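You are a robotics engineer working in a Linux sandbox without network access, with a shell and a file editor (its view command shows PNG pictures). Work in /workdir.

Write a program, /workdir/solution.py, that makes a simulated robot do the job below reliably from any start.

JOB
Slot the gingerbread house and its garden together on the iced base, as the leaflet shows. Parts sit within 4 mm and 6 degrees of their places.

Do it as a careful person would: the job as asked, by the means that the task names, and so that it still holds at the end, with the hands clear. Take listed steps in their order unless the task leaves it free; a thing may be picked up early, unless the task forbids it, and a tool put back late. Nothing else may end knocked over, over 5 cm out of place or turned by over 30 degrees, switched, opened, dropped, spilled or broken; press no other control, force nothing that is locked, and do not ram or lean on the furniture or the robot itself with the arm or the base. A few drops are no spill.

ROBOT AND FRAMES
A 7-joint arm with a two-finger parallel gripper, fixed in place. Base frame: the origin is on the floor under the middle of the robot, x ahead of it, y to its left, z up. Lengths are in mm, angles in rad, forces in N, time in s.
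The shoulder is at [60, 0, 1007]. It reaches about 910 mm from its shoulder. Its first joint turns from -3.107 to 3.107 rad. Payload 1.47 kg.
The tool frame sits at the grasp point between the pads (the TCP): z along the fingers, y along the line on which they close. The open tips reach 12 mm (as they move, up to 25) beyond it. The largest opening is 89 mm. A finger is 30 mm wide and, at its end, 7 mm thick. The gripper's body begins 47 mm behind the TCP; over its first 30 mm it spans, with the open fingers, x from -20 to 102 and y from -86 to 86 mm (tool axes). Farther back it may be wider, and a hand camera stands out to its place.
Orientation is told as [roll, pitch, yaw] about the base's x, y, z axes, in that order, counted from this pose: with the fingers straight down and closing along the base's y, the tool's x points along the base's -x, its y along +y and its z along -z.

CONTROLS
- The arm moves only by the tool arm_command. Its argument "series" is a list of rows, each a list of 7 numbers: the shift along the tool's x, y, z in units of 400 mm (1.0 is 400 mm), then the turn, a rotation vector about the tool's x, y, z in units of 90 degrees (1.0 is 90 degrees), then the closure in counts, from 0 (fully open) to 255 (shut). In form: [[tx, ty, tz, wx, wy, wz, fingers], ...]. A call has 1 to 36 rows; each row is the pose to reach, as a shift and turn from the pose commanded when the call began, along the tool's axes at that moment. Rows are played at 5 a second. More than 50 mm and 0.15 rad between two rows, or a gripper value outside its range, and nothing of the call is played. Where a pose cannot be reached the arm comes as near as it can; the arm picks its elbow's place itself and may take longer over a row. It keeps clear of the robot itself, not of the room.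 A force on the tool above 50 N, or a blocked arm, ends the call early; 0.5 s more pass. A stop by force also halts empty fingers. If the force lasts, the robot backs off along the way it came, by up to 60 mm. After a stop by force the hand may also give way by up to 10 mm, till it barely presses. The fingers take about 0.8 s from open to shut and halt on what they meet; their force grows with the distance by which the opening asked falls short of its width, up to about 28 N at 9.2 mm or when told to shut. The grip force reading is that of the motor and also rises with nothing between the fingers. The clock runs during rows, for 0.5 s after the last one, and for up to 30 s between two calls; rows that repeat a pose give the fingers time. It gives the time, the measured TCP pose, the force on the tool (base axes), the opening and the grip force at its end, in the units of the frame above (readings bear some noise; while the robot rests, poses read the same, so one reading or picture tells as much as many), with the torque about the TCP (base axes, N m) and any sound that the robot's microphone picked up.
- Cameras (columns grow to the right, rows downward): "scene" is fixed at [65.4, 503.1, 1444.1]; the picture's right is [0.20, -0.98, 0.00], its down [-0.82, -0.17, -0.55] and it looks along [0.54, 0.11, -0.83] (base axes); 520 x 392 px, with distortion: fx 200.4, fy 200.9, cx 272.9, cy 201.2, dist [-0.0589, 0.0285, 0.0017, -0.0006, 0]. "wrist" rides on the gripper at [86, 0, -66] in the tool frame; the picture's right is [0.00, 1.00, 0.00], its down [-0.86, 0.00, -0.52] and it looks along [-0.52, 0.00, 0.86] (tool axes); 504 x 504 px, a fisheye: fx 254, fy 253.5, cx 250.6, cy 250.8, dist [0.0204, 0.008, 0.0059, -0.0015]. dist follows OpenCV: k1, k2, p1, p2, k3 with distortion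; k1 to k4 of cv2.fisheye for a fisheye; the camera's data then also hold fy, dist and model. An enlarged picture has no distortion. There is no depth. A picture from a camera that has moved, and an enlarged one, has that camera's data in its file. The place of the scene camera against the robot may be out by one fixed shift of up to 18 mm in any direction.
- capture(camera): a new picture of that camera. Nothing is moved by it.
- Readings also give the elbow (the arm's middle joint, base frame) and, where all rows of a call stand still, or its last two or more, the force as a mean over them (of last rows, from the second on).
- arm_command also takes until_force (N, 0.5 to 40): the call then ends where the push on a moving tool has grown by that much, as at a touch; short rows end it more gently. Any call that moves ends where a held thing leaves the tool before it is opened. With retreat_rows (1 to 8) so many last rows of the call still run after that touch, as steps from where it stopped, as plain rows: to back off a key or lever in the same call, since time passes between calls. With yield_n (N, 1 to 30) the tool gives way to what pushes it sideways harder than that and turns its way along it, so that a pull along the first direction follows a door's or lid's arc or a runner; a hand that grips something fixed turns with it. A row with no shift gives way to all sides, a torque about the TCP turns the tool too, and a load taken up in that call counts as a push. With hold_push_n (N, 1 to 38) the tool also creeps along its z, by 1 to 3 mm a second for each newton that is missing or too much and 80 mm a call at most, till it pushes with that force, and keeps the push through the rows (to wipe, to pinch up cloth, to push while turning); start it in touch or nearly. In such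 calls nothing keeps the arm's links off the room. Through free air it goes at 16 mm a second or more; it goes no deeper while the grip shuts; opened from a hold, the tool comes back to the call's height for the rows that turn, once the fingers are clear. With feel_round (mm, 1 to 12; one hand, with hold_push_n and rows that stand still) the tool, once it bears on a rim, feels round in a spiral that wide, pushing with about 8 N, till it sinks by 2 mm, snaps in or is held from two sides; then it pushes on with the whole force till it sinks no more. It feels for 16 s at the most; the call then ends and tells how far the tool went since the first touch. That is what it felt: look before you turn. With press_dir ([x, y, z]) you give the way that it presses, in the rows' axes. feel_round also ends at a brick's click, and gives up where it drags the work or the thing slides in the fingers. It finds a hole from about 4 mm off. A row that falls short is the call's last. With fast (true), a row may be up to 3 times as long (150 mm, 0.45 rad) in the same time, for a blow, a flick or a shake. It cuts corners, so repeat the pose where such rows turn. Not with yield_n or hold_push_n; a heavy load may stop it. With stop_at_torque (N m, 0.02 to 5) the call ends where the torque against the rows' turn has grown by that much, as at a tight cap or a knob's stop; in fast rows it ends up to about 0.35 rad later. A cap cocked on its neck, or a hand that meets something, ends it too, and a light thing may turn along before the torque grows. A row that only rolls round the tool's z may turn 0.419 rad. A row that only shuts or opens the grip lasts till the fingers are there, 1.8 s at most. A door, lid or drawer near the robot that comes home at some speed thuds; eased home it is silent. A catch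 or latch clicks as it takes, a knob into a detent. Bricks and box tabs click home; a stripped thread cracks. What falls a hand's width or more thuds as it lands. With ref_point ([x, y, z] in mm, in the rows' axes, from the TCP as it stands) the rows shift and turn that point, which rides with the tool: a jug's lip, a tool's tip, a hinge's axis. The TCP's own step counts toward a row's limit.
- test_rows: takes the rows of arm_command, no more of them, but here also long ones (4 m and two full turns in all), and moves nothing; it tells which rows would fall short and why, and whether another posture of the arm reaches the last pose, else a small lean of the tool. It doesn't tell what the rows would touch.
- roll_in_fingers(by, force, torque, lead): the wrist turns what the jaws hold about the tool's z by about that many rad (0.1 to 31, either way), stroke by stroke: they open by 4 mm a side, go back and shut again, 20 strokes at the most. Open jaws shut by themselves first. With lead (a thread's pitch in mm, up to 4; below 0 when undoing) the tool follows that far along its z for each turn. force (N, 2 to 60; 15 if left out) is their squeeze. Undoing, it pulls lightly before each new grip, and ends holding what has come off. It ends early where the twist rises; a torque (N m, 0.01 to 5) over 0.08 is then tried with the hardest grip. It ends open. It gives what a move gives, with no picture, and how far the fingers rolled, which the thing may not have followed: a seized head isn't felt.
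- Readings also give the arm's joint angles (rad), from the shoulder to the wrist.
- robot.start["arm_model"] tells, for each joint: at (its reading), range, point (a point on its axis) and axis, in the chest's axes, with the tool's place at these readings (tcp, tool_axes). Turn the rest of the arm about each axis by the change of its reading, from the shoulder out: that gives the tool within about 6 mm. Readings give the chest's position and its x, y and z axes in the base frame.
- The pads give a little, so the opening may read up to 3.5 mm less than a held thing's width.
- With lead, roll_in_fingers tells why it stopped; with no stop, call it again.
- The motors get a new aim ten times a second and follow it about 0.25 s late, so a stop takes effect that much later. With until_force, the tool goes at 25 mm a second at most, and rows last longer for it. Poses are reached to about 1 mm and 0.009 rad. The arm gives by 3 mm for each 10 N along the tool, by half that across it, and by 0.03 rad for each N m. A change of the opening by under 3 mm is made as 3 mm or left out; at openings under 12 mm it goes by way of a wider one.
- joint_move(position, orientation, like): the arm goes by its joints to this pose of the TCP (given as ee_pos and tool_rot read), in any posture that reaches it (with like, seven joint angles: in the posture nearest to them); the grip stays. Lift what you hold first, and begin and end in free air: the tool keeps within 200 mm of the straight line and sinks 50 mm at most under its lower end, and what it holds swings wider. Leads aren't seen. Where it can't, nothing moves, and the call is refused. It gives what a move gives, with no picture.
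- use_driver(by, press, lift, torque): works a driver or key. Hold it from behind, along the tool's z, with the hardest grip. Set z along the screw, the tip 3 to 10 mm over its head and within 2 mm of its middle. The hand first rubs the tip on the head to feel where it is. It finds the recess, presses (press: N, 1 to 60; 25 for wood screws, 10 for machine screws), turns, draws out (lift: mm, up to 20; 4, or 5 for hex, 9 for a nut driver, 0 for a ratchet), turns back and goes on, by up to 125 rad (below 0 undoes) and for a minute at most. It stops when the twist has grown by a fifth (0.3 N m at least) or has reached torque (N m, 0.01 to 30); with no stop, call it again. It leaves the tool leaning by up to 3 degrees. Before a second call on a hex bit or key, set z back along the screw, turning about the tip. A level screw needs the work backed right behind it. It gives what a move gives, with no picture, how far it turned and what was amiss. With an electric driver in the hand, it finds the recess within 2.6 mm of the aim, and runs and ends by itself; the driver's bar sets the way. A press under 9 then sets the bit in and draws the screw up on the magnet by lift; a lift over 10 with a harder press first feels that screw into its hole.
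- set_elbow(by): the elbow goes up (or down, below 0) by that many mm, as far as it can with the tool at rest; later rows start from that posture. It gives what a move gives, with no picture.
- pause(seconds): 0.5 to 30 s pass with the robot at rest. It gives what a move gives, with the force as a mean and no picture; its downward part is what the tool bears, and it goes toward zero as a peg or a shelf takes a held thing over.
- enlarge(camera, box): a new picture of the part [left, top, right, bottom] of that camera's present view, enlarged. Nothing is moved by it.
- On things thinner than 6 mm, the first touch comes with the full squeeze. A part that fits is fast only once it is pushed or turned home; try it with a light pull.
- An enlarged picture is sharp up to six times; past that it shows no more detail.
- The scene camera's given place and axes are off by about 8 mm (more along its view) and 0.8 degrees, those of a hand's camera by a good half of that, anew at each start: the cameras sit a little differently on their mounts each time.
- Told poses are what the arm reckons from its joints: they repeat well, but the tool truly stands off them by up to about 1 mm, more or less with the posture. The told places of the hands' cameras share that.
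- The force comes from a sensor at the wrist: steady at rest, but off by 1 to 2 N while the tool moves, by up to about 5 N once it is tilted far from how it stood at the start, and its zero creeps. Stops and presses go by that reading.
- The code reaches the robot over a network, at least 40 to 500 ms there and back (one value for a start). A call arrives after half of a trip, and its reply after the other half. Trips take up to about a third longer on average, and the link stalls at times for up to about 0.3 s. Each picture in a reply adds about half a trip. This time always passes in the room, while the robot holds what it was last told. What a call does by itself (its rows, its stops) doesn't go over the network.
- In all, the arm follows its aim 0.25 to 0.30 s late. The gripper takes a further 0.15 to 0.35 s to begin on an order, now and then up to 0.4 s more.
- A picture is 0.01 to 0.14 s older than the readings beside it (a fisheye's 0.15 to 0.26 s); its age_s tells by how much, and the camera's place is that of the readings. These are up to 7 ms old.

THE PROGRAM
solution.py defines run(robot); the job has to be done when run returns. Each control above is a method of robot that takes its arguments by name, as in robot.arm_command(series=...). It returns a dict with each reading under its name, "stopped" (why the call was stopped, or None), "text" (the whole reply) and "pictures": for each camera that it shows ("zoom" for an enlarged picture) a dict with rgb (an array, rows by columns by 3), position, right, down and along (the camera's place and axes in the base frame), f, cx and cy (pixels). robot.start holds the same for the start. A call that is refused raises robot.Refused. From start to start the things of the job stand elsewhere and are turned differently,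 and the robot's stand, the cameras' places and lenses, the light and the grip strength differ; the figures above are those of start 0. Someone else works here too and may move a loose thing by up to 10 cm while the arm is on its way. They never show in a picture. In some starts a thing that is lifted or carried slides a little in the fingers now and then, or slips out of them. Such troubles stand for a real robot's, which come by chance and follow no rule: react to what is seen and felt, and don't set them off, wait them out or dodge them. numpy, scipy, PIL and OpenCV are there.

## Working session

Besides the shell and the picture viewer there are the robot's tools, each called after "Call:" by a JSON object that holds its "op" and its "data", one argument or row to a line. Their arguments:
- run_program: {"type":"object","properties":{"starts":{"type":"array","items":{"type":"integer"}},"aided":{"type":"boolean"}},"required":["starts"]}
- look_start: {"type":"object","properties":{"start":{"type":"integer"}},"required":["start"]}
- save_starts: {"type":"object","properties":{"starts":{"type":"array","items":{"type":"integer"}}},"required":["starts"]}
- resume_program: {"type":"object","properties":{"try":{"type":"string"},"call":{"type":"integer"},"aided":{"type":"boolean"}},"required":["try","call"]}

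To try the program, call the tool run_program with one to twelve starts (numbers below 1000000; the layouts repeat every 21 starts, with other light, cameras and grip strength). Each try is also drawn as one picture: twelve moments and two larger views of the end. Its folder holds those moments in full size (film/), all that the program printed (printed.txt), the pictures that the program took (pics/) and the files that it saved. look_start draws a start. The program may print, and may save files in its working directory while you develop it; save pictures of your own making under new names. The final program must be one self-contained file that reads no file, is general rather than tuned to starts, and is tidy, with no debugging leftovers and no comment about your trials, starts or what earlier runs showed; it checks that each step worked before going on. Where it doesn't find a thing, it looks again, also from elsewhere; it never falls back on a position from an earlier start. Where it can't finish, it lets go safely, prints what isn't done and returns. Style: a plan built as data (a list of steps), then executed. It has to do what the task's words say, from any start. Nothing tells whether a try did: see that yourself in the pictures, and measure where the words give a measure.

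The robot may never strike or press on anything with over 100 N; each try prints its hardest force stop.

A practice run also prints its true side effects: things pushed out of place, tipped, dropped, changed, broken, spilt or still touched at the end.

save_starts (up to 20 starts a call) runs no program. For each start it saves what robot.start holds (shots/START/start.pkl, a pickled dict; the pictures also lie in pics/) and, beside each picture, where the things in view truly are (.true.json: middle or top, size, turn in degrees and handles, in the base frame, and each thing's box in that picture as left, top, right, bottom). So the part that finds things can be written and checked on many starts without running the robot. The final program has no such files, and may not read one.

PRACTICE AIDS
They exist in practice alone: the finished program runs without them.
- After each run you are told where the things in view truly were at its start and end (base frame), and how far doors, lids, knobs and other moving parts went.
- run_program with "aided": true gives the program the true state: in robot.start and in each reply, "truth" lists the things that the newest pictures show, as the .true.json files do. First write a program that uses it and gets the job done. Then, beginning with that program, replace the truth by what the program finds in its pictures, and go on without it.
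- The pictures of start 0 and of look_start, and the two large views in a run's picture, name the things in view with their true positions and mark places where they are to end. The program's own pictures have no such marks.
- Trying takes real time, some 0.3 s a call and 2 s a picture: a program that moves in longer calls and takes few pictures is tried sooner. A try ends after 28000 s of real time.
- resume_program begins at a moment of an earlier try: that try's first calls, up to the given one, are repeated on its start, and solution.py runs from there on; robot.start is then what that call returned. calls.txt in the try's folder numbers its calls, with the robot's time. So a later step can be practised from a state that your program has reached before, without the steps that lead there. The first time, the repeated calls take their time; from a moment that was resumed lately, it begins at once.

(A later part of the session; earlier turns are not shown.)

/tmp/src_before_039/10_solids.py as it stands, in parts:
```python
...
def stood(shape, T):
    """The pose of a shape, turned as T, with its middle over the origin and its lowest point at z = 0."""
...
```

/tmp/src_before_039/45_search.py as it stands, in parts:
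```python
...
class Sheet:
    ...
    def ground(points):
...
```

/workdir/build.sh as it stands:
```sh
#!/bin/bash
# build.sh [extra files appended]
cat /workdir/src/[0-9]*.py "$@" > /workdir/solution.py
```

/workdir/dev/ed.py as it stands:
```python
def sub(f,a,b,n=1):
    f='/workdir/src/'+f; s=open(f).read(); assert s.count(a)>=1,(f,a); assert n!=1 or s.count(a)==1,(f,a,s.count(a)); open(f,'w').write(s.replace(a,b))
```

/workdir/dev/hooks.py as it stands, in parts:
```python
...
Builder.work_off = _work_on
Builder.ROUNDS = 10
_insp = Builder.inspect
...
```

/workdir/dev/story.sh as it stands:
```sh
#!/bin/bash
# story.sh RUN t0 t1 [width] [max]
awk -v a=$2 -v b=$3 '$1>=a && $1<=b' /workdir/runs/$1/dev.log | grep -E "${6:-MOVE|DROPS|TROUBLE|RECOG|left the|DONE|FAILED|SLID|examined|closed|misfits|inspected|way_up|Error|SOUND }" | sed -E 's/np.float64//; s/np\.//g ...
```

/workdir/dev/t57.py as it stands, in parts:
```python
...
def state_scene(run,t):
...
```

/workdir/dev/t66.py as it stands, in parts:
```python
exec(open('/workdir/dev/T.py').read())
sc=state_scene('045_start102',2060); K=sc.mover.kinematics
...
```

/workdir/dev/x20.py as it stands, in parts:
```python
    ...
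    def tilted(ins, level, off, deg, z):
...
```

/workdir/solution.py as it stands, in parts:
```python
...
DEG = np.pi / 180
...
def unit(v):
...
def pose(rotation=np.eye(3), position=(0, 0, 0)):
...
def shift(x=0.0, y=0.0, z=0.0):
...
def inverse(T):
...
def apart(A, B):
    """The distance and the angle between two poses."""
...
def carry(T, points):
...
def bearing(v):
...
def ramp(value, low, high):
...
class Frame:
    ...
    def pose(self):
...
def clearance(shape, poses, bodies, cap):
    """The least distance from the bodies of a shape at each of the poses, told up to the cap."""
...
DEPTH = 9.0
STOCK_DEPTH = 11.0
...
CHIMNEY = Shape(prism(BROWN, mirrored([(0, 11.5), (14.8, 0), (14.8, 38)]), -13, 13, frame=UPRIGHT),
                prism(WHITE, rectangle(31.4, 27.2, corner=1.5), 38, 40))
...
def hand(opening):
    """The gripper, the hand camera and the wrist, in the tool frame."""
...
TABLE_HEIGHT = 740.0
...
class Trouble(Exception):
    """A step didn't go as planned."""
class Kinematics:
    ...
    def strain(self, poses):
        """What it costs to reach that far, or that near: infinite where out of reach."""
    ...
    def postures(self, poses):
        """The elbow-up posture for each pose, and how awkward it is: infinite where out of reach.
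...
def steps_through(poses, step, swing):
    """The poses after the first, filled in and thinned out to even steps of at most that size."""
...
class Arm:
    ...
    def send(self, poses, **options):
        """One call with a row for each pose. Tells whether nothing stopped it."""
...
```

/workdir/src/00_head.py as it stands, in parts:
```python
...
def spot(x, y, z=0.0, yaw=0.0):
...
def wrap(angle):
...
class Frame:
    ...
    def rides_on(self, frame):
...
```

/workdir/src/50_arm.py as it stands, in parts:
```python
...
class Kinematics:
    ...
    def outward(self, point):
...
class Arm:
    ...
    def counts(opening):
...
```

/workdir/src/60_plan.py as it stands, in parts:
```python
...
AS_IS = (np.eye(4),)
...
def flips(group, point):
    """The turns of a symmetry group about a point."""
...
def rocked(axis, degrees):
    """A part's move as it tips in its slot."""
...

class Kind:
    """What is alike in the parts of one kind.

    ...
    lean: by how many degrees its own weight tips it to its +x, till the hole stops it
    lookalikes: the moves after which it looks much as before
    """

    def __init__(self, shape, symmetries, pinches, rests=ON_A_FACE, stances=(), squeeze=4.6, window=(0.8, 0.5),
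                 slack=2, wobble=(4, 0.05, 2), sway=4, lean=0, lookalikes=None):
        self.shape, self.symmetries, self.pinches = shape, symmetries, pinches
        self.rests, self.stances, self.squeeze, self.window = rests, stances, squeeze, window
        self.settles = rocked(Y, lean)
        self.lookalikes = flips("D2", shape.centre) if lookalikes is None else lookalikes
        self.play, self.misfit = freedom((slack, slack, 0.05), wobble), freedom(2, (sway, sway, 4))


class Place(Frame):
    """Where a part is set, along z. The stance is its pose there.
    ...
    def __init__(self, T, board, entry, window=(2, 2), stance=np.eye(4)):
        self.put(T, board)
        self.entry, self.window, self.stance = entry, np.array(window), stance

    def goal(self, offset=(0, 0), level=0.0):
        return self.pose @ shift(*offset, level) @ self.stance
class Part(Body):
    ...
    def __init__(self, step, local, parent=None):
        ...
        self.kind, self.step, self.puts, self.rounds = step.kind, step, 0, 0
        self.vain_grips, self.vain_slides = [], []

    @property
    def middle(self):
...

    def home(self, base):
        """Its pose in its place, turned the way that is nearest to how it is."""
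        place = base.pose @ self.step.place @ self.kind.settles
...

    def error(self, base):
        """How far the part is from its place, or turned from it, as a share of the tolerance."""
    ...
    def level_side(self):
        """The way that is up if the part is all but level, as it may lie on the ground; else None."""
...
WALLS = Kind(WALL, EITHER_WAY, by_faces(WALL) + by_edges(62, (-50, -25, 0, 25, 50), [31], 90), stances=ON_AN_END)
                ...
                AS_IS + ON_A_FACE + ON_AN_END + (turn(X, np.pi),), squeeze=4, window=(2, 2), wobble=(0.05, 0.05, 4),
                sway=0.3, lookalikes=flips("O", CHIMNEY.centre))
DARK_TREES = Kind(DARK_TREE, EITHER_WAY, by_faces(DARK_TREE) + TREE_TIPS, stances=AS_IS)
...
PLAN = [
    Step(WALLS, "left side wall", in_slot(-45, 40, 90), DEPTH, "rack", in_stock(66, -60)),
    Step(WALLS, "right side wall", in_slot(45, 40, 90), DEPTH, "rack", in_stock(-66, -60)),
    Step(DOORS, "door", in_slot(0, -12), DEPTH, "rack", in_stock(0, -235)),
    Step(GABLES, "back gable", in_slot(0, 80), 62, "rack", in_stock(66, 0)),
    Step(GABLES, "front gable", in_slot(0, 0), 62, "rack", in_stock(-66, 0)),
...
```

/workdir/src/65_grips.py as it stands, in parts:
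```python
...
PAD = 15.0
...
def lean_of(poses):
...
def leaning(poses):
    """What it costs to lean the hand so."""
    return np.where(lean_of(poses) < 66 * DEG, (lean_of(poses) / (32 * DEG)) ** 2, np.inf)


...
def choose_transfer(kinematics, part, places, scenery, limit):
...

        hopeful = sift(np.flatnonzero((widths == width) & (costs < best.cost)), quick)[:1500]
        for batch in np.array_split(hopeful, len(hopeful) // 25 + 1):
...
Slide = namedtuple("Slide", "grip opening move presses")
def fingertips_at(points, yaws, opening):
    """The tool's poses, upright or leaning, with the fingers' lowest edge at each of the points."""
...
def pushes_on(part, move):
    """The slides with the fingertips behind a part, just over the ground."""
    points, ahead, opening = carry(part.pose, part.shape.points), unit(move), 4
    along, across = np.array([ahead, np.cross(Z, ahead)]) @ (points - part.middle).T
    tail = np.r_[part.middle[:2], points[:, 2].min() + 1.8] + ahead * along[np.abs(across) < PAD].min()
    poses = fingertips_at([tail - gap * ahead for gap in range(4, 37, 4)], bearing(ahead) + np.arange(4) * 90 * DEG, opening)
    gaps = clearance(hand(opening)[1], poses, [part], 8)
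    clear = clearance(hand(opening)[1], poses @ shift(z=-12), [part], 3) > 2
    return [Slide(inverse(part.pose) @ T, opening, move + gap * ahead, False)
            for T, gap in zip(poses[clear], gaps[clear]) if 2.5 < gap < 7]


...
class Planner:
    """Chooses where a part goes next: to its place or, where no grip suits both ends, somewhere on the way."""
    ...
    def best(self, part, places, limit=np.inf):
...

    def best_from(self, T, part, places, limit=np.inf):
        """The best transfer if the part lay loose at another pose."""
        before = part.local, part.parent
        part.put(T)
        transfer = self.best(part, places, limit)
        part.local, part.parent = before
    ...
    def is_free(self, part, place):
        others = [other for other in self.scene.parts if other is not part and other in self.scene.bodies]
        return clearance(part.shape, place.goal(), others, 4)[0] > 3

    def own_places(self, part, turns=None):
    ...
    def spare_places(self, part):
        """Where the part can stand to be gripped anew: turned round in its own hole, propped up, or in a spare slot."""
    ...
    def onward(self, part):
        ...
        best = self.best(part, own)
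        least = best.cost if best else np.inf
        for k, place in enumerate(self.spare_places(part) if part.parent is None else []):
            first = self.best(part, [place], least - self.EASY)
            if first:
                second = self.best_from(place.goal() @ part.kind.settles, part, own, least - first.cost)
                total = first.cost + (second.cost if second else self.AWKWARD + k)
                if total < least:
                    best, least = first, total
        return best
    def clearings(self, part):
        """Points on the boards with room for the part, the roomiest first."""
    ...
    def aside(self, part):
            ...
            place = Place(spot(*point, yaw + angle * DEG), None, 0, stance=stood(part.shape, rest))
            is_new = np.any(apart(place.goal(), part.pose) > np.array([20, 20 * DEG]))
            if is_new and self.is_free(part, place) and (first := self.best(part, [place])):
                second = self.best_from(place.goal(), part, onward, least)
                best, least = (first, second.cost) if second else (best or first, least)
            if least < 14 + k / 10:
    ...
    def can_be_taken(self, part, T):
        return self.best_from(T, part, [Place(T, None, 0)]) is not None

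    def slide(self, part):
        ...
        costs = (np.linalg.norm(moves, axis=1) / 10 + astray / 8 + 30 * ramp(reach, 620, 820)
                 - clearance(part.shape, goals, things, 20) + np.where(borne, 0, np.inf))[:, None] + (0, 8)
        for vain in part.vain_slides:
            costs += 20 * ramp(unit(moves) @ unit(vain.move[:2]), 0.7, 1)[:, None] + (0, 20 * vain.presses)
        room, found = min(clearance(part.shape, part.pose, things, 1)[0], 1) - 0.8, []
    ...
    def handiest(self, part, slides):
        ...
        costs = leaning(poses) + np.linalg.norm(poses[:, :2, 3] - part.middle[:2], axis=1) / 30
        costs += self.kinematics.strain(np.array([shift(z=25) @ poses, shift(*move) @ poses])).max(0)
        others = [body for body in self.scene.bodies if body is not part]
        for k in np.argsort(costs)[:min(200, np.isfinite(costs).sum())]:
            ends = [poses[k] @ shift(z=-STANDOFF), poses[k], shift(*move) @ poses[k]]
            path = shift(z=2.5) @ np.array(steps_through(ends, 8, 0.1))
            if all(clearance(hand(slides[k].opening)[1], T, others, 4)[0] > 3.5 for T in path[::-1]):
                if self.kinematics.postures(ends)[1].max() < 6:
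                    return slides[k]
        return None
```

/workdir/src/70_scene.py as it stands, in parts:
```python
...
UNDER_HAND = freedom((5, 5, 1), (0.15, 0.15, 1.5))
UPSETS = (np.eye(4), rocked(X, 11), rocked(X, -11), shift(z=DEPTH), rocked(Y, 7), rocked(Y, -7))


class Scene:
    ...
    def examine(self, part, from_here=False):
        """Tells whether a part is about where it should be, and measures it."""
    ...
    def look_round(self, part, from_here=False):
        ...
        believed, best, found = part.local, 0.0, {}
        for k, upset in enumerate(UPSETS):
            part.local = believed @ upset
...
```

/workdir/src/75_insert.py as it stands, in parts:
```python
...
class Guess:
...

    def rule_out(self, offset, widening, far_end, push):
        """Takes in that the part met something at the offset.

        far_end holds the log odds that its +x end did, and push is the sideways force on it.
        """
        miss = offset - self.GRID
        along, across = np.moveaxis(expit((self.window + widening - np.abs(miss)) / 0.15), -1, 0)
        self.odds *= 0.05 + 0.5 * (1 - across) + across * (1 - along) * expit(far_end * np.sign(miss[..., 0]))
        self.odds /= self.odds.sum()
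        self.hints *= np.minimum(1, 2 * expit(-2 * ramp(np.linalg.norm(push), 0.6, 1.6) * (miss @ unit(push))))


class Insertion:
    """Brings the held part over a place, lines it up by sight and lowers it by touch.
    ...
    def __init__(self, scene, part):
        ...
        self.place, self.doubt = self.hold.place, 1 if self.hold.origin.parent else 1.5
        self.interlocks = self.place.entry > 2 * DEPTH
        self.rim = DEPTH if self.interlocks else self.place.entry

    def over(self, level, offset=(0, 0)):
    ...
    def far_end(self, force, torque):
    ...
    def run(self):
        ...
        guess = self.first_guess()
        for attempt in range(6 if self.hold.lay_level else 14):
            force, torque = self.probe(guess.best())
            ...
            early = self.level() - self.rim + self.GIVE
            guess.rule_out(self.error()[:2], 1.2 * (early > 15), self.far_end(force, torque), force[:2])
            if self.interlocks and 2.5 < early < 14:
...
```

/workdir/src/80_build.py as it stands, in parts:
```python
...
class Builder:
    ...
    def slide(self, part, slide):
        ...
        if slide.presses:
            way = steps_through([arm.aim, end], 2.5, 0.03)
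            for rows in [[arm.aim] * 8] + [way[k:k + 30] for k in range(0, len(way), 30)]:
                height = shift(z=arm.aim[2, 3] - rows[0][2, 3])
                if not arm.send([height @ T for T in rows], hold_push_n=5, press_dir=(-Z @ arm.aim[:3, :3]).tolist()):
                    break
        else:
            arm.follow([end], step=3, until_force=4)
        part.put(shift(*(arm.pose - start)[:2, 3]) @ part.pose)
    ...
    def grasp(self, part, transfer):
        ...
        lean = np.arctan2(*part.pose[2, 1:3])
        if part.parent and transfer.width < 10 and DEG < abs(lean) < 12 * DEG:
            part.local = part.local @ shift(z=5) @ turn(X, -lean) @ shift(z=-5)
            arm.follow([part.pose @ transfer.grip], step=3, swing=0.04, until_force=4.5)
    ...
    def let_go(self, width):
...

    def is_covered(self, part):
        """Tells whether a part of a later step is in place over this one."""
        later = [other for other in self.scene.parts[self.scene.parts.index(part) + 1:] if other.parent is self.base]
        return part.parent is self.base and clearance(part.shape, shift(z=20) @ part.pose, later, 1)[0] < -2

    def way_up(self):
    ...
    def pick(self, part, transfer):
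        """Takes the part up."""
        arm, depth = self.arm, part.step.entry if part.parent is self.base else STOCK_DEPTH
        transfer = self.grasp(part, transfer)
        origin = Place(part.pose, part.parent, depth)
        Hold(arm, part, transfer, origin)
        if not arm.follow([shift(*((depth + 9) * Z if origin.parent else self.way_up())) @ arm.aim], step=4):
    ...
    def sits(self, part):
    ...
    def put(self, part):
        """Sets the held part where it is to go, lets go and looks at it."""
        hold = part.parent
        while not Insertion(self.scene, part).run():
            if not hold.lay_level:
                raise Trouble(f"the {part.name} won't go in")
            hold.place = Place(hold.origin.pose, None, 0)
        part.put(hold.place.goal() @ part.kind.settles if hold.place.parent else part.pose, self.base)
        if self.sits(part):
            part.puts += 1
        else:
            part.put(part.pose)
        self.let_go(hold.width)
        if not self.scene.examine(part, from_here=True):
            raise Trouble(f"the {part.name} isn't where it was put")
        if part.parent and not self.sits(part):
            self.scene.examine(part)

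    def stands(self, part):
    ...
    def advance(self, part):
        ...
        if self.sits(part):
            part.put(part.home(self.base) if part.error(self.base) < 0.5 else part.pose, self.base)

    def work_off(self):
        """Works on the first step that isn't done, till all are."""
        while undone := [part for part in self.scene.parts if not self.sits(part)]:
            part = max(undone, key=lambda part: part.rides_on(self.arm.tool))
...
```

View /workdir/v/a.png

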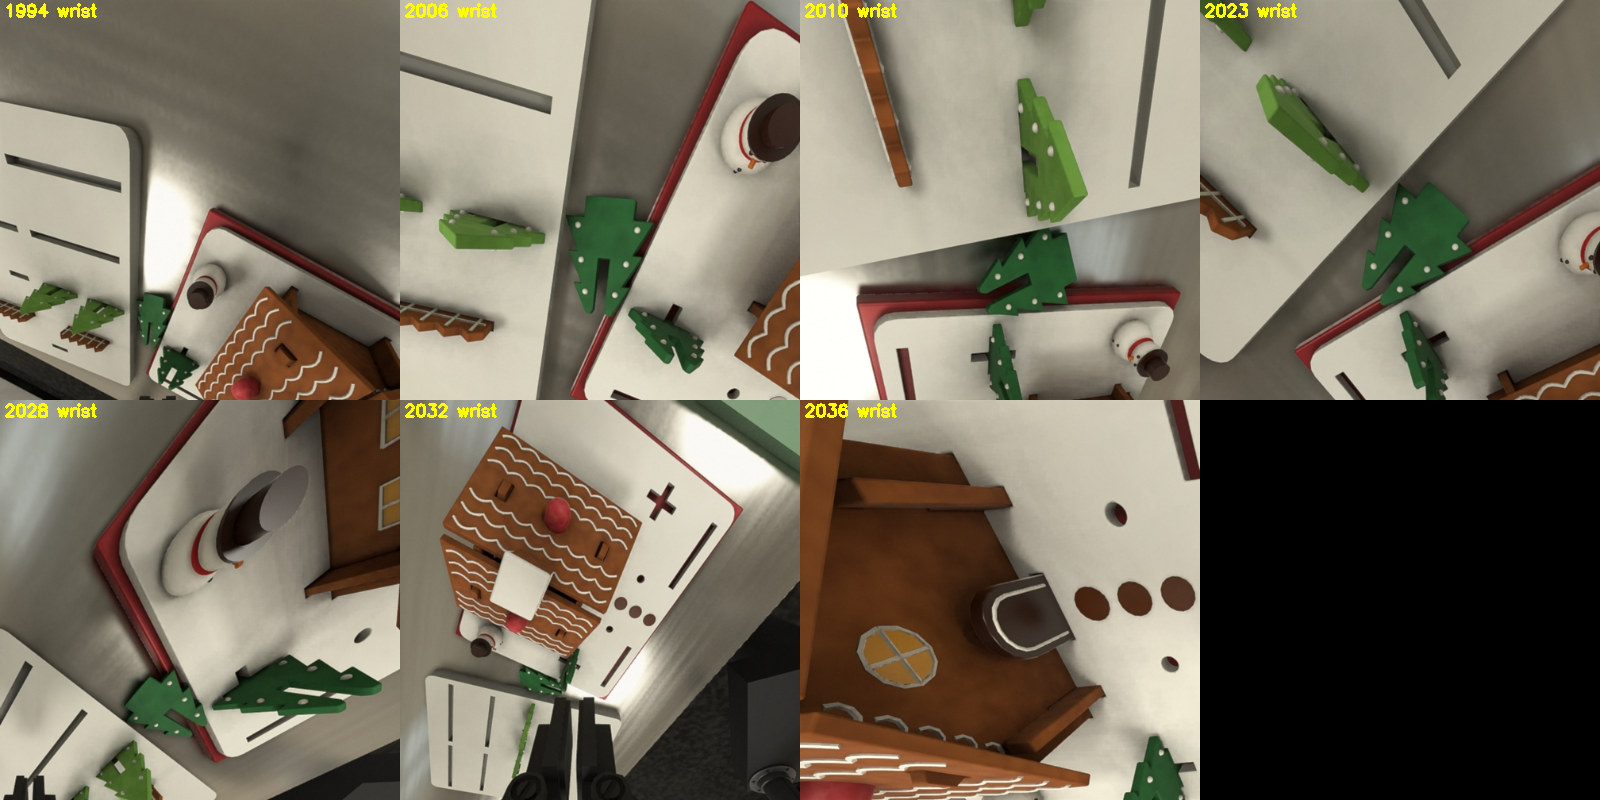

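```bash
cd /workdir; cp -r src /tmp/src_before46; cat > /tmp/e.py <<'E'
import sys; sys.path.insert(0,'/workdir/dev')
from ed import sub
# --- plan
sub('60_plan.py','''    lookalikes: the moves after which it looks much as before
    """''','''    lookalikes: the moves after which it looks much as before
    upsets: the moves by which a knock may leave it in its place, but not as it should be
    """''')
sub('60_plan.py','''sway=4, lean=0, lookalikes=None):''','''sway=4, lean=0, lookalikes=None, upsets=IN_SLOT_UPSETS):''')
sub('60_plan.py','''        self.settles = rocked(Y, lean)
''','''        self.settles, self.upsets = rocked(Y, lean), upsets
''')
sub('60_plan.py','''class Kind:
''','''IN_SLOT_UPSETS = (rocked(X, 11), rocked(X, -11), shift(z=DEPTH), rocked(Y, 7), rocked(Y, -7))
ON_RIDGE_UPSETS = tuple(shift(y=side * y) for y in range(9, 46, 9) for side in (1, -1))


class Kind:
''')
sub('60_plan.py','''sway=0.3, lookalikes=flips("O", CHIMNEY.centre))''','''sway=0.3, lookalikes=flips("O", CHIMNEY.centre), upsets=ON_RIDGE_UPSETS)''')
sub('60_plan.py','''        self.vain_grips, self.vain_slides = [], []
''','''        self.vain_grips, self.vain_slides, self.dead_ends = [], [], []
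''')
sub('60_plan.py','''    def home(self, base):
''','''    def set_at(self, place):
        self.put(place.goal() @ self.kind.settles if place.parent else place.goal(), place.parent)

    def was_stuck_at(self, place):
        """Tells whether the part has stood so before, with no grip that would take it on."""
        return any(np.all(apart(place.goal() @ T, end) < np.array([15, 15 * DEG]))
                   for T, end in product(self.kind.symmetries, self.dead_ends))

    def home(self, base):
''')
sub('60_plan.py','''        self.entry, self.window, self.stance = entry, np.array(window), stance
''','''        self.entry, self.window, self.stance = entry, np.array(window), stance
        self.interlocks = entry > 2 * DEPTH
''')
# --- scene
sub('70_scene.py','''UPSETS = (np.eye(4), rocked(X, 11), rocked(X, -11), shift(z=DEPTH), rocked(Y, 7), rocked(Y, -7))
''','')
sub('70_scene.py','''enumerate(UPSETS):''','''enumerate(AS_IS + part.kind.upsets):''')
# --- insert
sub('75_insert.py','''        self.interlocks = self.place.entry > 2 * DEPTH
        self.rim = DEPTH if self.interlocks else self.place.entry
''','''        self.rim = DEPTH if self.place.interlocks else self.place.entry
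''')
import re
p='/workdir/src/75_insert.py'; s=open(p).read(); s=s.replace('self.interlocks','self.place.interlocks'); open(p,'w').write(s)
# --- grips
sub('65_grips.py','''    """What it costs to lean the hand so."""
    return np.where(lean_of(poses) < 66 * DEG, (lean_of(poses) / (32 * DEG)) ** 2, np.inf)
''','''    """What it costs to lean the hand so. High over the table it may lean farther."""
    limit = np.interp(poses[..., 2, 3] - TABLE_HEIGHT, (40, 90), (66, 86)) * DEG
    return np.where(lean_of(poses) < limit, (lean_of(poses) / (32 * DEG)) ** 2, np.inf)
''')
sub('65_grips.py','quick)[:1500]','quick)[:4000]')
sub('65_grips.py','''    def best_from(self, T, part, places, limit=np.inf):
        """The best transfer if the part lay loose at another pose."""
        before = part.local, part.parent
        part.put(T)
''','''    def best_from(self, place, part, places, limit=np.inf):
        """The best transfer once the part has been set at another place."""
        before = part.local, part.parent
        part.set_at(place)
''')
sub('65_grips.py','''        return clearance(part.shape, place.goal(), others, 4)[0] > 3
''','''        return clearance(part.shape, place.goal(), others, 4)[0] > 3 and not part.was_stuck_at(place)
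''')
sub('65_grips.py','''        least = best.cost if best else np.inf
        for k, place in enumerate(self.spare_places(part) if part.parent is None else []):
            first = self.best(part, [place], least - self.EASY)
            if first:
                second = self.best_from(place.goal() @ part.kind.settles, part, own, least - first.cost)
''','''        least = best.cost if best else np.inf
        if not best:
            part.dead_ends.append(part.pose)
        for k, place in enumerate(self.spare_places(part) if part.parent in (None, self.base) else []):
            first = self.best(part, [place], least - self.EASY)
            if first:
                second = self.best_from(place, part, own, least - first.cost)
''')
sub('65_grips.py','''            is_new = np.any(apart(place.goal(), part.pose) > np.array([20, 20 * DEG]))
            if is_new and self.is_free(part, place) and (first := self.best(part, [place])):
                second = self.best_from(place.goal(), part, onward, least)
''','''            if self.is_free(part, place) and (first := self.best(part, [place])):
                second = self.best_from(place, part, onward, least)
''')
sub('65_grips.py','''        return self.best_from(T, part, [Place(T, None, 0)]) is not None
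''','''        return self.best_from(Place(T, None, 0), part, [Place(T, None, 0)]) is not None
''')
sub('65_grips.py','''    """The slides with the fingertips behind a part, just over the ground."""
    points, ahead, opening = carry(part.pose, part.shape.points), unit(move), 4
    along, across = np.array([ahead, np.cross(Z, ahead)]) @ (points - part.middle).T
    tail = np.r_[part.middle[:2], points[:, 2].min() + 1.8] + ahead * along[np.abs(across) < PAD].min()
    poses = fingertips_at([tail - gap * ahead for gap in range(4, 37, 4)], bearing(ahead) + np.arange(4) * 90 * DEG, opening)
    gaps = clearance(hand(opening)[1], poses, [part], 8)
    clear = clearance(hand(opening)[1], poses @ shift(z=-12), [part], 3) > 2
    return [Slide(inverse(part.pose) @ T, opening, move + gap * ahead, False)
            for T, gap in zip(poses[clear], gaps[clear]) if 2.5 < gap < 7]
''','''    """The slides with the fingertips behind a part: just over the ground, or higher up behind one that is tilted."""
    points, ahead, opening = carry(part.pose, part.shape.points), unit(move), 4
    aside, starts = np.cross(Z, ahead), []
    along, across = np.array([ahead, aside]) @ (points - part.middle).T
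    for height in np.arange(points[:, 2].min() + 1.8, points[:, 2].max() - 3, 5)[:5]:
        met = (points[:, 2] > height + 2) & (np.abs(across) < 2 * PAD)
        if met.any():
            tail = np.r_[part.middle[:2], height] + along[met].min() * ahead + across[met].mean() * aside
            starts += [tail - gap * ahead for gap in range(0, 37, 4)]
    poses = fingertips_at(starts, bearing(ahead) + np.arange(4) * 90 * DEG, opening)
    gaps, later, above = (clearance(hand(opening)[1], T, [part], 8)
                          for T in (poses, shift(*9 * ahead) @ poses, poses @ shift(z=-12)))
    fit = (gaps > 2.5) & (gaps < 7) & (later < 0) & (above > 2)
    return [Slide(inverse(part.pose) @ T, opening, move + gap * ahead, False) for T, gap in zip(poses[fit], gaps[fit])]
''')
sub('65_grips.py','''        costs += self.kinematics.strain(np.array([shift(z=25) @ poses, shift(*move) @ poses])).max(0)
        others = [body for body in self.scene.bodies if body is not part]
''','''        costs += self.kinematics.strain(np.array([shift(z=25) @ poses, shift(*move) @ poses])).max(0) + poses[:, 2, 3] / 5
        others = [body for body in self.scene.bodies if body is not part]
        sunk = shift(z=-np.ptp(carry(part.pose, part.shape.points)[:, 2]) * slides[0].presses)
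''')
sub('65_grips.py','''            if all(clearance(hand(slides[k].opening)[1], T, others, 4)[0] > 3.5 for T in path[::-1]):
                if self.kinematics.postures(ends)[1].max() < 6:
                    return slides[k]
''','''            fingers = hand(slides[k].opening)[1]
            if all(clearance(fingers, T, others, 4)[0] > 3.5 for T in path[::-1]):
                parts = [body for body in others if isinstance(body, Part)]
                if clearance(fingers, sunk @ path, parts, 4).min() > 3.5 and self.kinematics.postures(ends)[1].max() < 6:
                    return slides[k]
''')
sub('65_grips.py','''+ np.where(borne, 0, np.inf))[:, None] + (0, 8)
''','''+ np.where(borne, 0, np.inf))[:, None]
        costs = costs + (0, 20 if part.level_side() is None else 8)
''')
# --- build
sub('80_build.py','''            way = steps_through([arm.aim, end], 2.5, 0.03)
            for rows in [[arm.aim] * 8] + [way[k:k + 30] for k in range(0, len(way), 30)]:
                height = shift(z=arm.aim[2, 3] - rows[0][2, 3])
                if not arm.send([height @ T for T in rows], hold_push_n=5, press_dir=(-Z @ arm.aim[:3, :3]).tolist()):
                    break
''','''            way = steps_through([arm.aim, end], 2.5, 0.03)
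            for rows in [[arm.aim] * 8] + [way[k:k + 14] for k in range(0, len(way), 14)]:
                height = shift(z=arm.aim[2, 3] - rows[0][2, 3])
                went = arm.send([height @ T for T in rows], hold_push_n=5, press_dir=(-Z @ arm.aim[:3, :3]).tolist())
                if not went or arm.pose[2, 3] < start[2, 3] - 4:
                    break
''')
sub('80_build.py','''        if part.parent and transfer.width < 10 and DEG < abs(lean) < 12 * DEG:
''','''        if part.parent and transfer.width < 10 and part.pose[2, 2] > 0.9 and DEG < abs(lean) < 12 * DEG:
''')
sub('80_build.py','''        arm, depth = self.arm, part.step.entry if part.parent is self.base else STOCK_DEPTH
        transfer = self.grasp(part, transfer)
        origin = Place(part.pose, part.parent, depth)
''','''        arm, depth = self.arm, part.step.entry if self.is_at_home(part) else DEPTH if part.parent is self.base else STOCK_DEPTH
        transfer = self.grasp(part, transfer)
        origin = Place(part.pose, part.parent, depth, (2, 0.5))
''')
sub('80_build.py','''    def is_covered(self, part):
        """Tells whether a part of a later step is in place over this one."""
        later = [other for other in self.scene.parts[self.scene.parts.index(part) + 1:] if other.parent is self.base]
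        return part.parent is self.base and clearance(part.shape, shift(z=20) @ part.pose, later, 1)[0] < -2
''','''    def is_at_home(self, part):
        """Tells whether the part is in its place, however well or badly."""
        return part.parent is self.base and apart(part.home(self.base), part.pose)[0] < 30

    def is_covered(self, part):
        """Tells whether a part of a later step is in place over this one."""
        later = [other for other in self.scene.parts[self.scene.parts.index(part) + 1:] if self.is_at_home(other)]
        return self.is_at_home(part) and clearance(part.shape, shift(z=20) @ part.pose, later, 1)[0] < -2

    def mates(self, part):
        """The parts of earlier steps with which this one interlocks."""
        earlier = self.scene.parts[:self.scene.parts.index(part)] if part.step.entry > 2 * DEPTH else []
        return [other for other in earlier if clearance(part.shape, part.home(self.base), [other], 2)[0] < 2]
''')
sub('80_build.py','''        """Sets the held part where it is to go, lets go and looks at it."""
        hold = part.parent
        while not Insertion(self.scene, part).run():
            if not hold.lay_level:
                raise Trouble(f"the {part.name} won't go in")
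            hold.place = Place(hold.origin.pose, None, 0)
        part.put(hold.place.goal() @ part.kind.settles if hold.place.parent else part.pose, self.base)
        if self.sits(part):
            part.puts += 1
        else:
            part.put(part.pose)
        self.let_go(hold.width)
''','''        """Sets the held part where it is to go, lets go and looks at it. One that won't go in may be taken back."""
        hold = part.parent
        while not Insertion(self.scene, part).run():
            if not (hold.lay_level or hold.place.interlocks) or hold.place is hold.origin:
                raise Trouble(f"the {part.name} won't go in")
            hold.place = hold.origin if hold.origin.parent and not hold.lay_level else Place(hold.origin.pose, None, 0)
        if hold.place.parent:
            part.set_at(hold.place)
        else:
            part.put(part.pose)
        part.puts += self.sits(part)
        self.let_go(hold.width)
''')
sub('80_build.py','''        if part.parent and not self.sits(part):
            self.scene.examine(part)
''','''        if self.is_at_home(part) and not self.sits(part):
            self.scene.examine(part)
''')
sub('80_build.py','''            part.put(part.home(self.base) if part.error(self.base) < 0.5 else part.pose, self.base)
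''','''            part.put(part.home(self.base) if part.error(self.base) < 0.5 else part.pose, self.base)
        elif part in self.scene.bodies and part.parent in self.scene.boards.values():
            for mate in self.mates(part):
                self.inspect(mate)
''')
E
python3 /tmp/e.py; ./build.sh; python3 -c "import ast;ast.parse(open('solution.py').read())"; grep -n "TABLE_HEIGHT =" src/*
```

```text
src/45_search.py:5:TABLE_HEIGHT = 740.0
```

```bash
cd /workdir; cat > /tmp/e.py <<'E'
import sys; sys.path.insert(0,'/workdir/dev')
from ed import sub
sub('80_build.py','''        elif part in self.scene.bodies and part.parent in self.scene.boards.values():
''','''        elif not part.rides_on(self.arm.tool):
''')
E
python3 /tmp/e.py; ./build.sh; cat > dev/chains.py <<'E'
exec(open('/workdir/dev/T.py').read())
import time,re
def step_time(run,name):
    for l in open(f'/workdir/runs/{run}/dev.log'):
        if l.strip().endswith('MOVE '+name): return float(l.split()[0])
for run in sys.argv[2:]:
    out=[]
    for k in map(int,sys.argv[1].split(',')):
        t=step_time(run,PLAN[k].label)
        if t is None: continue
        sc=state_scene(run,t); p=sc.parts[k]; pl=Planner(sc); own=pl.own_places(p)
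        seconds=[]
        for s in pl.spare_places(p):
            tr=pl.best_from(s,p,own)
            if tr: seconds.append((s,tr.cost))
        seconds+=[(o,0) for o in own]
        point=pl.clearings(p)[0]; rest=p.kind.rests[0]; res=[]
        for angle in (0,45,90,135,180,225,270,315):
            yaw=bearing(-pl.kinematics.outward(point))-bearing(rest[:3,0 if p.kind is WALLS else 2])
            place=Place(spot(*point,yaw+angle*DEG),None,0,stance=stood(p.shape,rest)); least=np.inf
            for s,c in sorted(seconds,key=lambda x:x[1]):
                tr=pl.best_from(place,p,[s],least-c)
                if tr: least=tr.cost+c
            res.append(least)
        out.append('%s %d/%d:%d:%.0f'%(p.name.split()[-2 if 'tree' in p.name else -1][:4]+str(k),len(seconds)-len(own),len(pl.spare_places(p)),np.isfinite(res).sum(),min(res)))
    r=sc.base.position-pl.kinematics.points[1]
    print(run[4:],'r%.0f a%.0f'%(np.linalg.norm(r[:2]),wrap(bearing(sc.base.pose[:,1])-bearing(r))/DEG),' | '.join(out),flush=True)
E
export OMP_NUM_THREADS=1 OPENBLAS_NUM_THREADS=1
(timeout 560 python3 dev/chains.py 1,2,10,12,16 040_start64 040_start65 040_start66 040_start70 040_start71 040_start73 045_start111 043_start11 > /tmp/c1.txt 2>&1 &
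timeout 560 python3 dev/chains.py 1,2,10,12,16 043_start12 043_start13 043_start14 043_start15 043_start17 043_start18 043_start19 043_start20 > /tmp/c2.txt 2>&1; wait); cat /tmp/c1.txt /tmp/c2.txt
```

```text
start64 r613 a1 wall1 8/8:4:27 | door2 4/4:2:21 | tree10 4/4:1:20 | tree12 4/4:4:18 | fenc16 4/4:6:29
start65 r556 a176 wall1 6/8:3:27 | door2 4/4:2:22 | tree10 4/4:1:24 | tree12 4/4:4:18 | fenc16 4/4:6:35
start66 r521 a-5 wall1 8/8:8:21 | door2 4/4:3:17 | tree10 4/4:1:20 | tree12 4/4:4:17 | fenc16 4/4:6:30
start70 r555 a5 wall1 8/8:6:23 | door2 4/4:4:17 | tree10 4/4:1:21 | tree12 4/4:5:17 | fenc16 4/4:6:30
start71 r511 a15 wall1 8/8:8:19 | door2 4/4:3:16 | tree10 4/4:2:21 | tree12 4/4:4:17 | fenc16 4/4:8:27
start73 r507 a5 wall1 8/8:8:22 | door2 4/4:5:17 | tree10 4/4:1:21 | tree12 4/4:4:17 | fenc16 4/4:6:30
start111 r431 a-106 wall1 8/8:8:21 | door2 4/4:5:16 | tree10 4/4:7:17 | tree12 4/4:7:22 | fenc16 2/4:8:15
start11 r513 a2 wall1 8/8:8:21 | door2 4/4:3:17 | tree10 4/4:1:21 | tree12 4/4:5:17 | fenc16 4/4:6:30
start12 r540 a-11 wall1 8/8:8:22 | door2 4/4:3:16 | tree10 4/4:2:22 | tree12 4/4:4:20 | fenc16 4/4:6:30
start13 r506 a2 wall1 8/8:8:21 | door2 4/4:5:17 | tree10 4/4:1:21 | tree12 4/4:3:17 | fenc16 4/4:6:30
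start14 r379 a-20 wall1 8/8:8:19 | door2 4/4:4:18 | tree10 4/4:1:24 | tree12 4/4:3:19 | fenc16 4/4:6:35
start15 r572 a3 wall1 8/8:6:25 | door2 4/4:4:20 | tree10 4/4:1:20 | tree12 4/4:4:17 | fenc16 4/4:6:29
start17 r533 a7 wall1 8/8:6:22 | door2 4/4:4:17 | tree10 4/4:2:21 | tree12 4/4:5:17 | fenc16 4/4:6:30
start18 r482 a-14 wall1 8/8:8:21 | door2 4/4:3:17 | tree10 4/4:5:19 | tree12 4/4:3:17 | fenc16 4/4:6:30
start19 r524 a-9 wall1 8/8:8:22 | door2 4/4:3:17 | tree10 4/4:2:20 | tree12 4/4:4:18 | fenc16 4/4:6:30
start20 r584 a-4 wall1 8/8:6:25 | door2 4/4:2:20 | tree10 4/4:1:21 | tree12 4/4:5:17 | fenc16 4/4:6:29
```

```bash
cd /workdir; cat > /tmp/h.py <<'E'
import re,glob,numpy as np,collections
np.set_printoptions(precision=2,suppress=True)
num=r'[-+]?\d+\.?\d*(?:e[-+]?\d+)?'
rows=[]; counts=collections.defaultdict(list)
for f in sorted(glob.glob('/workdir/runs/04[0-5]_*/dev.log')+glob.glob('/workdir/runs/03[5-9]_*/dev.log')):
    seq=[];name=None
    for l in open(f):
        if 'MOVE' in l: name=l.split('MOVE')[1].strip()
        if 'closed' in l or 'MOVE' in l: seq=[]
        if 'SOUNDED True' in l: seq=[]
        if 'PROBE' in l:
            a=re.findall(r'\[([^\]]*)\]',l); at=np.array(list(map(float,re.findall(num,a[1])))); F=np.array(list(map(float,re.findall(num,a[2]))))
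            seq.append((at,F))
            if at[2]<2 and name:
                key=name.split()[-1] if 'tree' not in name else name.split()[1]
                counts[key].append(len(seq))
                for at0,F0 in seq[:-1]:
                    if at0[2]<12: rows.append((key,at[:2]-at0[:2],F0,at0[2]))
                seq=[]
for k,v in counts.items(): print(k,len(v),'mean %.2f'%np.mean(v),np.bincount(v)[1:])
for key in counts:
    R=[r for r in rows if r[0]==key]
    if not R: continue
    d=np.array([r[1] for r in R]); F=np.array([r[2] for r in R])
    if key!='cane' and key!='snowman': d=d*(0,1); 
    P=F[:,:2]; n=np.linalg.norm(P,axis=1); cos=(P*d).sum(1)/(n*np.linalg.norm(d,axis=1)+1e-9); ratio=n/np.maximum(F[:,2],.1)
    print(key,len(R))
    for lo,hi in ((0,.6),(.6,1),(1,1.6),(1.6,9)):
        s=''
        for a,b in ((0,.25),(.25,.45),(.45,9)):
            m=(n>=lo)&(n<hi)&(ratio>=a)&(ratio<b)
            s+='  %3d %5.2f'%(m.sum(),cos[m].mean() if m.any() else 0)
        print('   ',lo,hi,s)
E
python3 /tmp/h.py
```

```text
wall 104 mean 1.34 [78 20  3  3]
door 46 mean 1.80 [26 10  6  2  1  1]
gable 72 mean 1.71 [43 17  6  3  2  1]
snowman 43 mean 1.44 [26 15  2]
panel 55 mean 1.24 [48  6  0  0  0  0  0  1]
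chimney 32 mean 1.00 [32]
dark 83 mean 1.24 [73  4  4  0  2]
light 78 mean 1.09 [72  5  1]
cane 96 mean 1.44 [87  2  2  3  1  0  0  0  0  0  0  0  0  0  0  0  0  0  0  0  0  0  0  1]
fence 68 mean 1.24 [56  8  4]
wall 35
    0 0.6    11 -0.36    5  0.36    0  0.00
    0.6 1     0  0.00    9 -0.02    2  0.05
    1 1.6     0  0.00    4 -0.17    3  0.12
    1.6 9     0  0.00    0  0.00    1 -0.07
door 37
    0 0.6    12 -0.09    4 -0.14    0  0.00
    0.6 1     2  0.72    9 -0.27    0  0.00
    1 1.6     1 -0.99    6  0.94    2  0.02
    1.6 9     0  0.00    0  0.00    1 -0.09
gable 38
    0 0.6     5 -0.06    0  0.00    0  0.00
    0.6 1     0  0.00    7 -0.02    5  0.28
    1 1.6     0  0.00    6  0.22    4  0.11
    1.6 9     0  0.00    3 -0.41    8 -0.17
snowman 19
    0 0.6     1  0.33    0  0.00    0  0.00
    0.6 1     0  0.00    5  0.82    1  1.00
    1 1.6     0  0.00    2  0.91    3  0.42
    1.6 9     0  0.00    1  0.92    6  0.58
panel 13
    0 0.6     6 -0.03    1 -0.39    2 -0.33
    0.6 1     0  0.00    1 -0.41    0  0.00
    1 1.6     0  0.00    1 -0.05    1  0.00
    1.6 9     0  0.00    0  0.00    1 -0.31
dark 20
    0 0.6     6  0.31    0  0.00    0  0.00
    0.6 1     1 -0.80    3  0.69    0  0.00
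    1 1.6     0  0.00    4  0.37    2  0.76
    1.6 9     0  0.00    2 -0.97    2  0.01
light 7
    0 0.6     0  0.00    0  0.00    0  0.00
    0.6 1     0  0.00    4  0.05    0  0.00
    1 1.6     0  0.00    1  0.09    2 -0.25
    1.6 9     0  0.00    0  0.00    0  0.00
cane 42
    0 0.6    10 -0.32    5  0.60    0  0.00
    0.6 1     5 -0.32    8  0.33    1  0.76
    1 1.6     1 -0.63    3  0.04    5  0.33
    1.6 9     0  0.00    3 -0.21    1  0.20
fence 16
    0 0.6     6 -0.37    0  0.00    0  0.00
    0.6 1     1 -0.97    4 -0.35    1 -0.35
    1 1.6     0  0.00    2  0.11    0  0.00
    1.6 9     0  0.00    2 -0.00    0  0.00
```

```bash
cd /workdir; cat > /tmp/e.py <<'E'
import sys; sys.path.insert(0,'/workdir/dev')
from ed import sub
sub('75_insert.py','''range(6 if self.hold.lay_level else 14):''','''range(8 if self.hold.lay_level or self.place.interlocks else 28):''')
sub('75_insert.py','''self.far_end(force, torque), force[:2])''','''self.far_end(force, torque), force)''')
sub('75_insert.py','''    def rule_out(self, offset, widening, far_end, push):
        """Takes in that the part met something at the offset.

        far_end holds the log odds that its +x end did, and push is the sideways force on it.
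        """
        miss = offset - self.GRID
''','''    def rule_out(self, offset, widening, far_end, force):
        """Takes in that the part met something at the offset.

        far_end holds the log odds that its +x end did. A force that is well aslant points to the opening.
        """
        miss, push = offset - self.GRID, np.linalg.norm(force[:2])
''')
sub('75_insert.py','''        self.hints *= np.minimum(1, 2 * expit(-2 * ramp(np.linalg.norm(push), 0.6, 1.6) * (miss @ unit(push))))
''','''        trust = ramp(push, 0.5, 1.5) * ramp(push / max(force[2], 1), 0.25, 0.42)
        self.hints *= np.minimum(1, 2 * expit(-2 * trust * (miss @ unit(force[:2]))))
''')
E
python3 /tmp/e.py; sed -i 's/^Builder.ROUNDS = 10/Builder.ROUNDS = 14/; s/^DEV\[.limit.\] = 2300/DEV["limit"] = 3000/' dev/hooks.py; grep -n "ROUNDS\|limit" dev/hooks.py; python3 dev/mkresume.py 045_start103 1942.6; ./build.sh dev/_state.py dev/hooks.py; echo "DEV['only']=[10]; DEV['limit']=900" >> solution.py
```

```text
164:        if part.rounds > self.ROUNDS:
170:Builder.ROUNDS = 14
175:DEV["limit"] = 3000
179:    if DEV['t'] > DEV['limit'] + (STATE['t'] if 'STATE' in globals() and 't' in STATE else 0): raise _TimeUp()
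resume at call 981 t 1942.6
```

Call:
{"op": "resume_program", "data": {
  "try": "045_start103",
  "call": 981
}}

```text
start 103: the program ran to its end; ended at 2852 s after 238 calls; force stops 0; side effects: none; picture: runs/046_start103/film.png
truly, at the start (base frame, mm): iced house base middle [390.0, 406.0, 750.0], turned -48.0 degrees; gingerbread side wall middle [128.0, 699.0, 780.0], turned -36.0 degrees; gingerbread gable middle [164.0, 747.0, 803.0], turned -36.0 degrees; dark tree half middle [65.0, 671.0, 782.0], turned -36.0 degrees; light tree half middle [173.0, 591.0, 787.0], turned -36.0 degrees; gingerbread fence middle [57.0, 602.0, 767.0], turned -36.0 degrees; gingerbread roof panel middle [584.0, 252.0, 772.0], turned -42.0 degrees; candy cane middle [492.0, 183.0, 782.0], turned -42.0 degrees; gingerbread side wall middle [235.0, 621.0, 780.0], turned -36.0 degrees; gingerbread gable middle [270.0, 669.0, 803.0], turned -36.0 degrees; dark tree half middle [119.0, 632.0, 782.0], turned -36.0 degrees; light tree half middle [226.0, 552.0, 787.0], turned -36.0 degrees; gingerbread fence middle [163.0, 524.0, 767.0], turned -36.0 degrees; gingerbread roof panel middle [679.0, 166.0, 772.0], turned -42.0 degrees; candy cane middle [537.0, 143.0, 782.0], turned -42.0 degrees; chocolate door middle [78.0, 519.0, 773.0], turned -36.0 degrees
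truly, at the end (base frame, mm): iced house base middle [390.0, 406.0, 750.0], turned -48.0 degrees; gingerbread side wall middle [450.0, 400.0, 783.0], turned 42.0 degrees; gingerbread gable middle [390.0, 406.0, 806.0], turned -47.0 degrees; dark tree half middle [266.0, 504.0, 752.0], turned 140.0 degrees; light tree half middle [173.0, 592.0, 787.0], turned -36.0 degrees; gingerbread fence middle [57.0, 602.0, 767.0], turned -36.0 degrees; gingerbread roof panel middle [390.0, 465.0, 840.0], turned 132.0 degrees; candy cane middle [492.0, 183.0, 782.0], turned -42.0 degrees; gingerbread side wall middle [389.0, 466.0, 783.0], turned 42.0 degrees; gingerbread gable middle [449.0, 460.0, 806.0], turned -48.0 degrees; dark tree half middle [296.0, 458.0, 785.0], turned 132.0 degrees; light tree half middle [227.0, 551.0, 787.0], turned -36.0 degrees; gingerbread fence middle [163.0, 524.0, 767.0], turned -36.0 degrees; gingerbread roof panel middle [449.0, 401.0, 840.0], turned -48.0 degrees; candy cane middle [537.0, 143.0, 782.0], turned -42.0 degrees; chocolate door middle [381.0, 398.0, 776.0], turned 132.0 degrees
TIME UP
```

```bash
cd /workdir; dev/story.sh 046_start103 0 3400 150 70 "MOVE|TROUBLE|RECOG|left the|FAILED|SLID|closed|Error|pushed|guarded|misfits"
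```

```text
1942.8 MOVE right dark tree half
1942.8 SLIDE plan (([-4., -1., 14.]), 'pushes', 'lean 20')
1983.8 TROUBLE the right dark tree half isn't where it was
1995.6 RECOGNISE (True_, False_) [274. 506. 770.] [274.1 502.6 756.7] [-0.39 -0.88 0.28] 
2015.6 RECOGNISE (True_, False_) [274. 503. 757.] [274.1 502.9 757.1] [-0.3 -0.94 0.17] 
2037.6 RECOGNISE (True_, False_) [274. 503. 757.] [273.1 504.7 759.5] [-0.25 -0.95 0.19] 
2077.6 RECOGNISE (True_, False_) [258. 504. 770.] [275.4 503.2 755. ] [0.47 0.88 0.05] 
2099.1 RECOGNISE (True_, False_) [275. 503. 755.] [273.1 502.9 758. ] [-0.31 -0.93 0.22] 
2120.4 RECOGNISE (True_, False_) [273. 503. 758.] [273.6 505. 759.9] [-0.26 -0.94 0.24] 
2145.0 RECOGNISE (True_, False_) [390. 406. 770.] [272.3 506.7 750.8] [ 0.44 0.9 -0.03] 
2166.7 RECOGNISE (True_, False_) [272. 507. 751.] [273.3 505.2 755.5] [0.37 0.92 0.07] 
2188.1 RECOGNISE (True_, False_) [273. 505. 755.] [273.7 504.2 757.9] [-0.25 -0.94 0.21] 
2217.5 RECOGNISE (True_, True_) [150. 616. 770.] [273. 503.5 760.8] [0.45 0.87 0.17] 
2239.1 misfits base ['left side wall', 'right side wall', 'door', 'back gable', 'front gable', 'left dark tree half']
2266.5 misfits rack []
2266.5 SLIDE plan (([-6., 0., 13.]), 'pushes', 'lean 0')
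2308.5 guarded True None [0.0, 0.3, 0.7]
2310.9 guarded True None [-0.1, 0.5, 0.4]
2313.0 guarded True None [0.1, 0.5, 0.7]
2330.7 RECOGNISE (True_, False_) [261. 494. 770.] [267.4 504.2 752.6] [-0.18 -0.98 0.01] 
2348.7 RECOGNISE (True_, False_) [267. 504. 753.] [268.3 504.5 752.3] [-0.25 -0.96 -0.14] 
2370.2 RECOGNISE (True_, False_) [268. 505. 752.] [267.6 504.6 750. ] [0.18 0.97 0.14] 
2412.8 RECOGNISE (True_, False_) [242. 484. 770.] [266.4 504.9 755.7] [-0.32 -0.94 0.06] 
2430.1 RECOGNISE (True_, False_) [266. 505. 756.] [267.2 505.4 752.3] [0.29 0.96 0.03] 
2450.8 RECOGNISE (True_, False_) [267. 505. 752.] [266. 505.4 755.7] [-0.12 -0.99 0.06] 
2476.0 RECOGNISE (True_, False_) [390. 406. 770.] [265.9 508.8 749.2] [-0.41 0.91 -0.09] 
2499.8 RECOGNISE (True_, False_) [266. 509. 749.] [267.8 506. 752.2] [0.19 0.98 0.01] 
2519.6 RECOGNISE (True_, False_) [268. 506. 752.] [266.7 505.7 754.5] [-0.13 -0.99 -0.02] 
2549.0 RECOGNISE (True_, False_) [148. 618. 770.] [256.5 503.5 765. ] [-0.1 0.67 0.74] 
2576.1 RECOGNISE (True_, False_) [256. 503. 765.] [267.7 505.4 756.4] [ 0.73 0.68 -0.03] 
2595.3 RECOGNISE (True_, False_) [268. 505. 756.] [265.3 507. 750.3] [0.31 0.95 0.11] 
2623.7 RECOGNISE (True_, False_) [587. 159. 770.] [454.9 23.1 754.8] [ 0.56 0.81 -0.16] 
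2642.5 RECOGNISE (True_, False_) [455. 23. 755.] [ 479.3 -102.6 815.5] [-0.24 0.92 0.31] 
2660.2 RECOGNISE (True_, False_) [ 479. -103. 815.] [ 621.6 -195.6 766.2] [ 0.5 -0.59 0.64] 
2688.1 RECOGNISE (False_, False_) [ 662. -184. 770.] [ 621.6 -195.6 766.2] [ 0.5 -0.59 0.64] 
2707.4 RECOGNISE (False_, False_) [934. 48. 770.] [ 621.6 -195.6 766.2] [ 0.5 -0.59 0.64] 
2730.0 RECOGNISE (False_, False_) [1006. -28. 770.] [ 621.6 -195.6 766.2] [ 0.5 -0.59 0.64] 
2781.9 RECOGNISE (True_, False_) [390. 406. 770.] [266.4 501.8 750. ] [-0.64 -0.76 -0.09] 
2807.3 RECOGNISE (True_, False_) [266. 502. 750.] [267.1 506.5 754.5] [-0.4 -0.92 0.01] 
2835.9 RECOGNISE (True_, False_) [267. 506. 754.] [267. 506.6 755.5] [-0.4 -0.92 0.01] 
```

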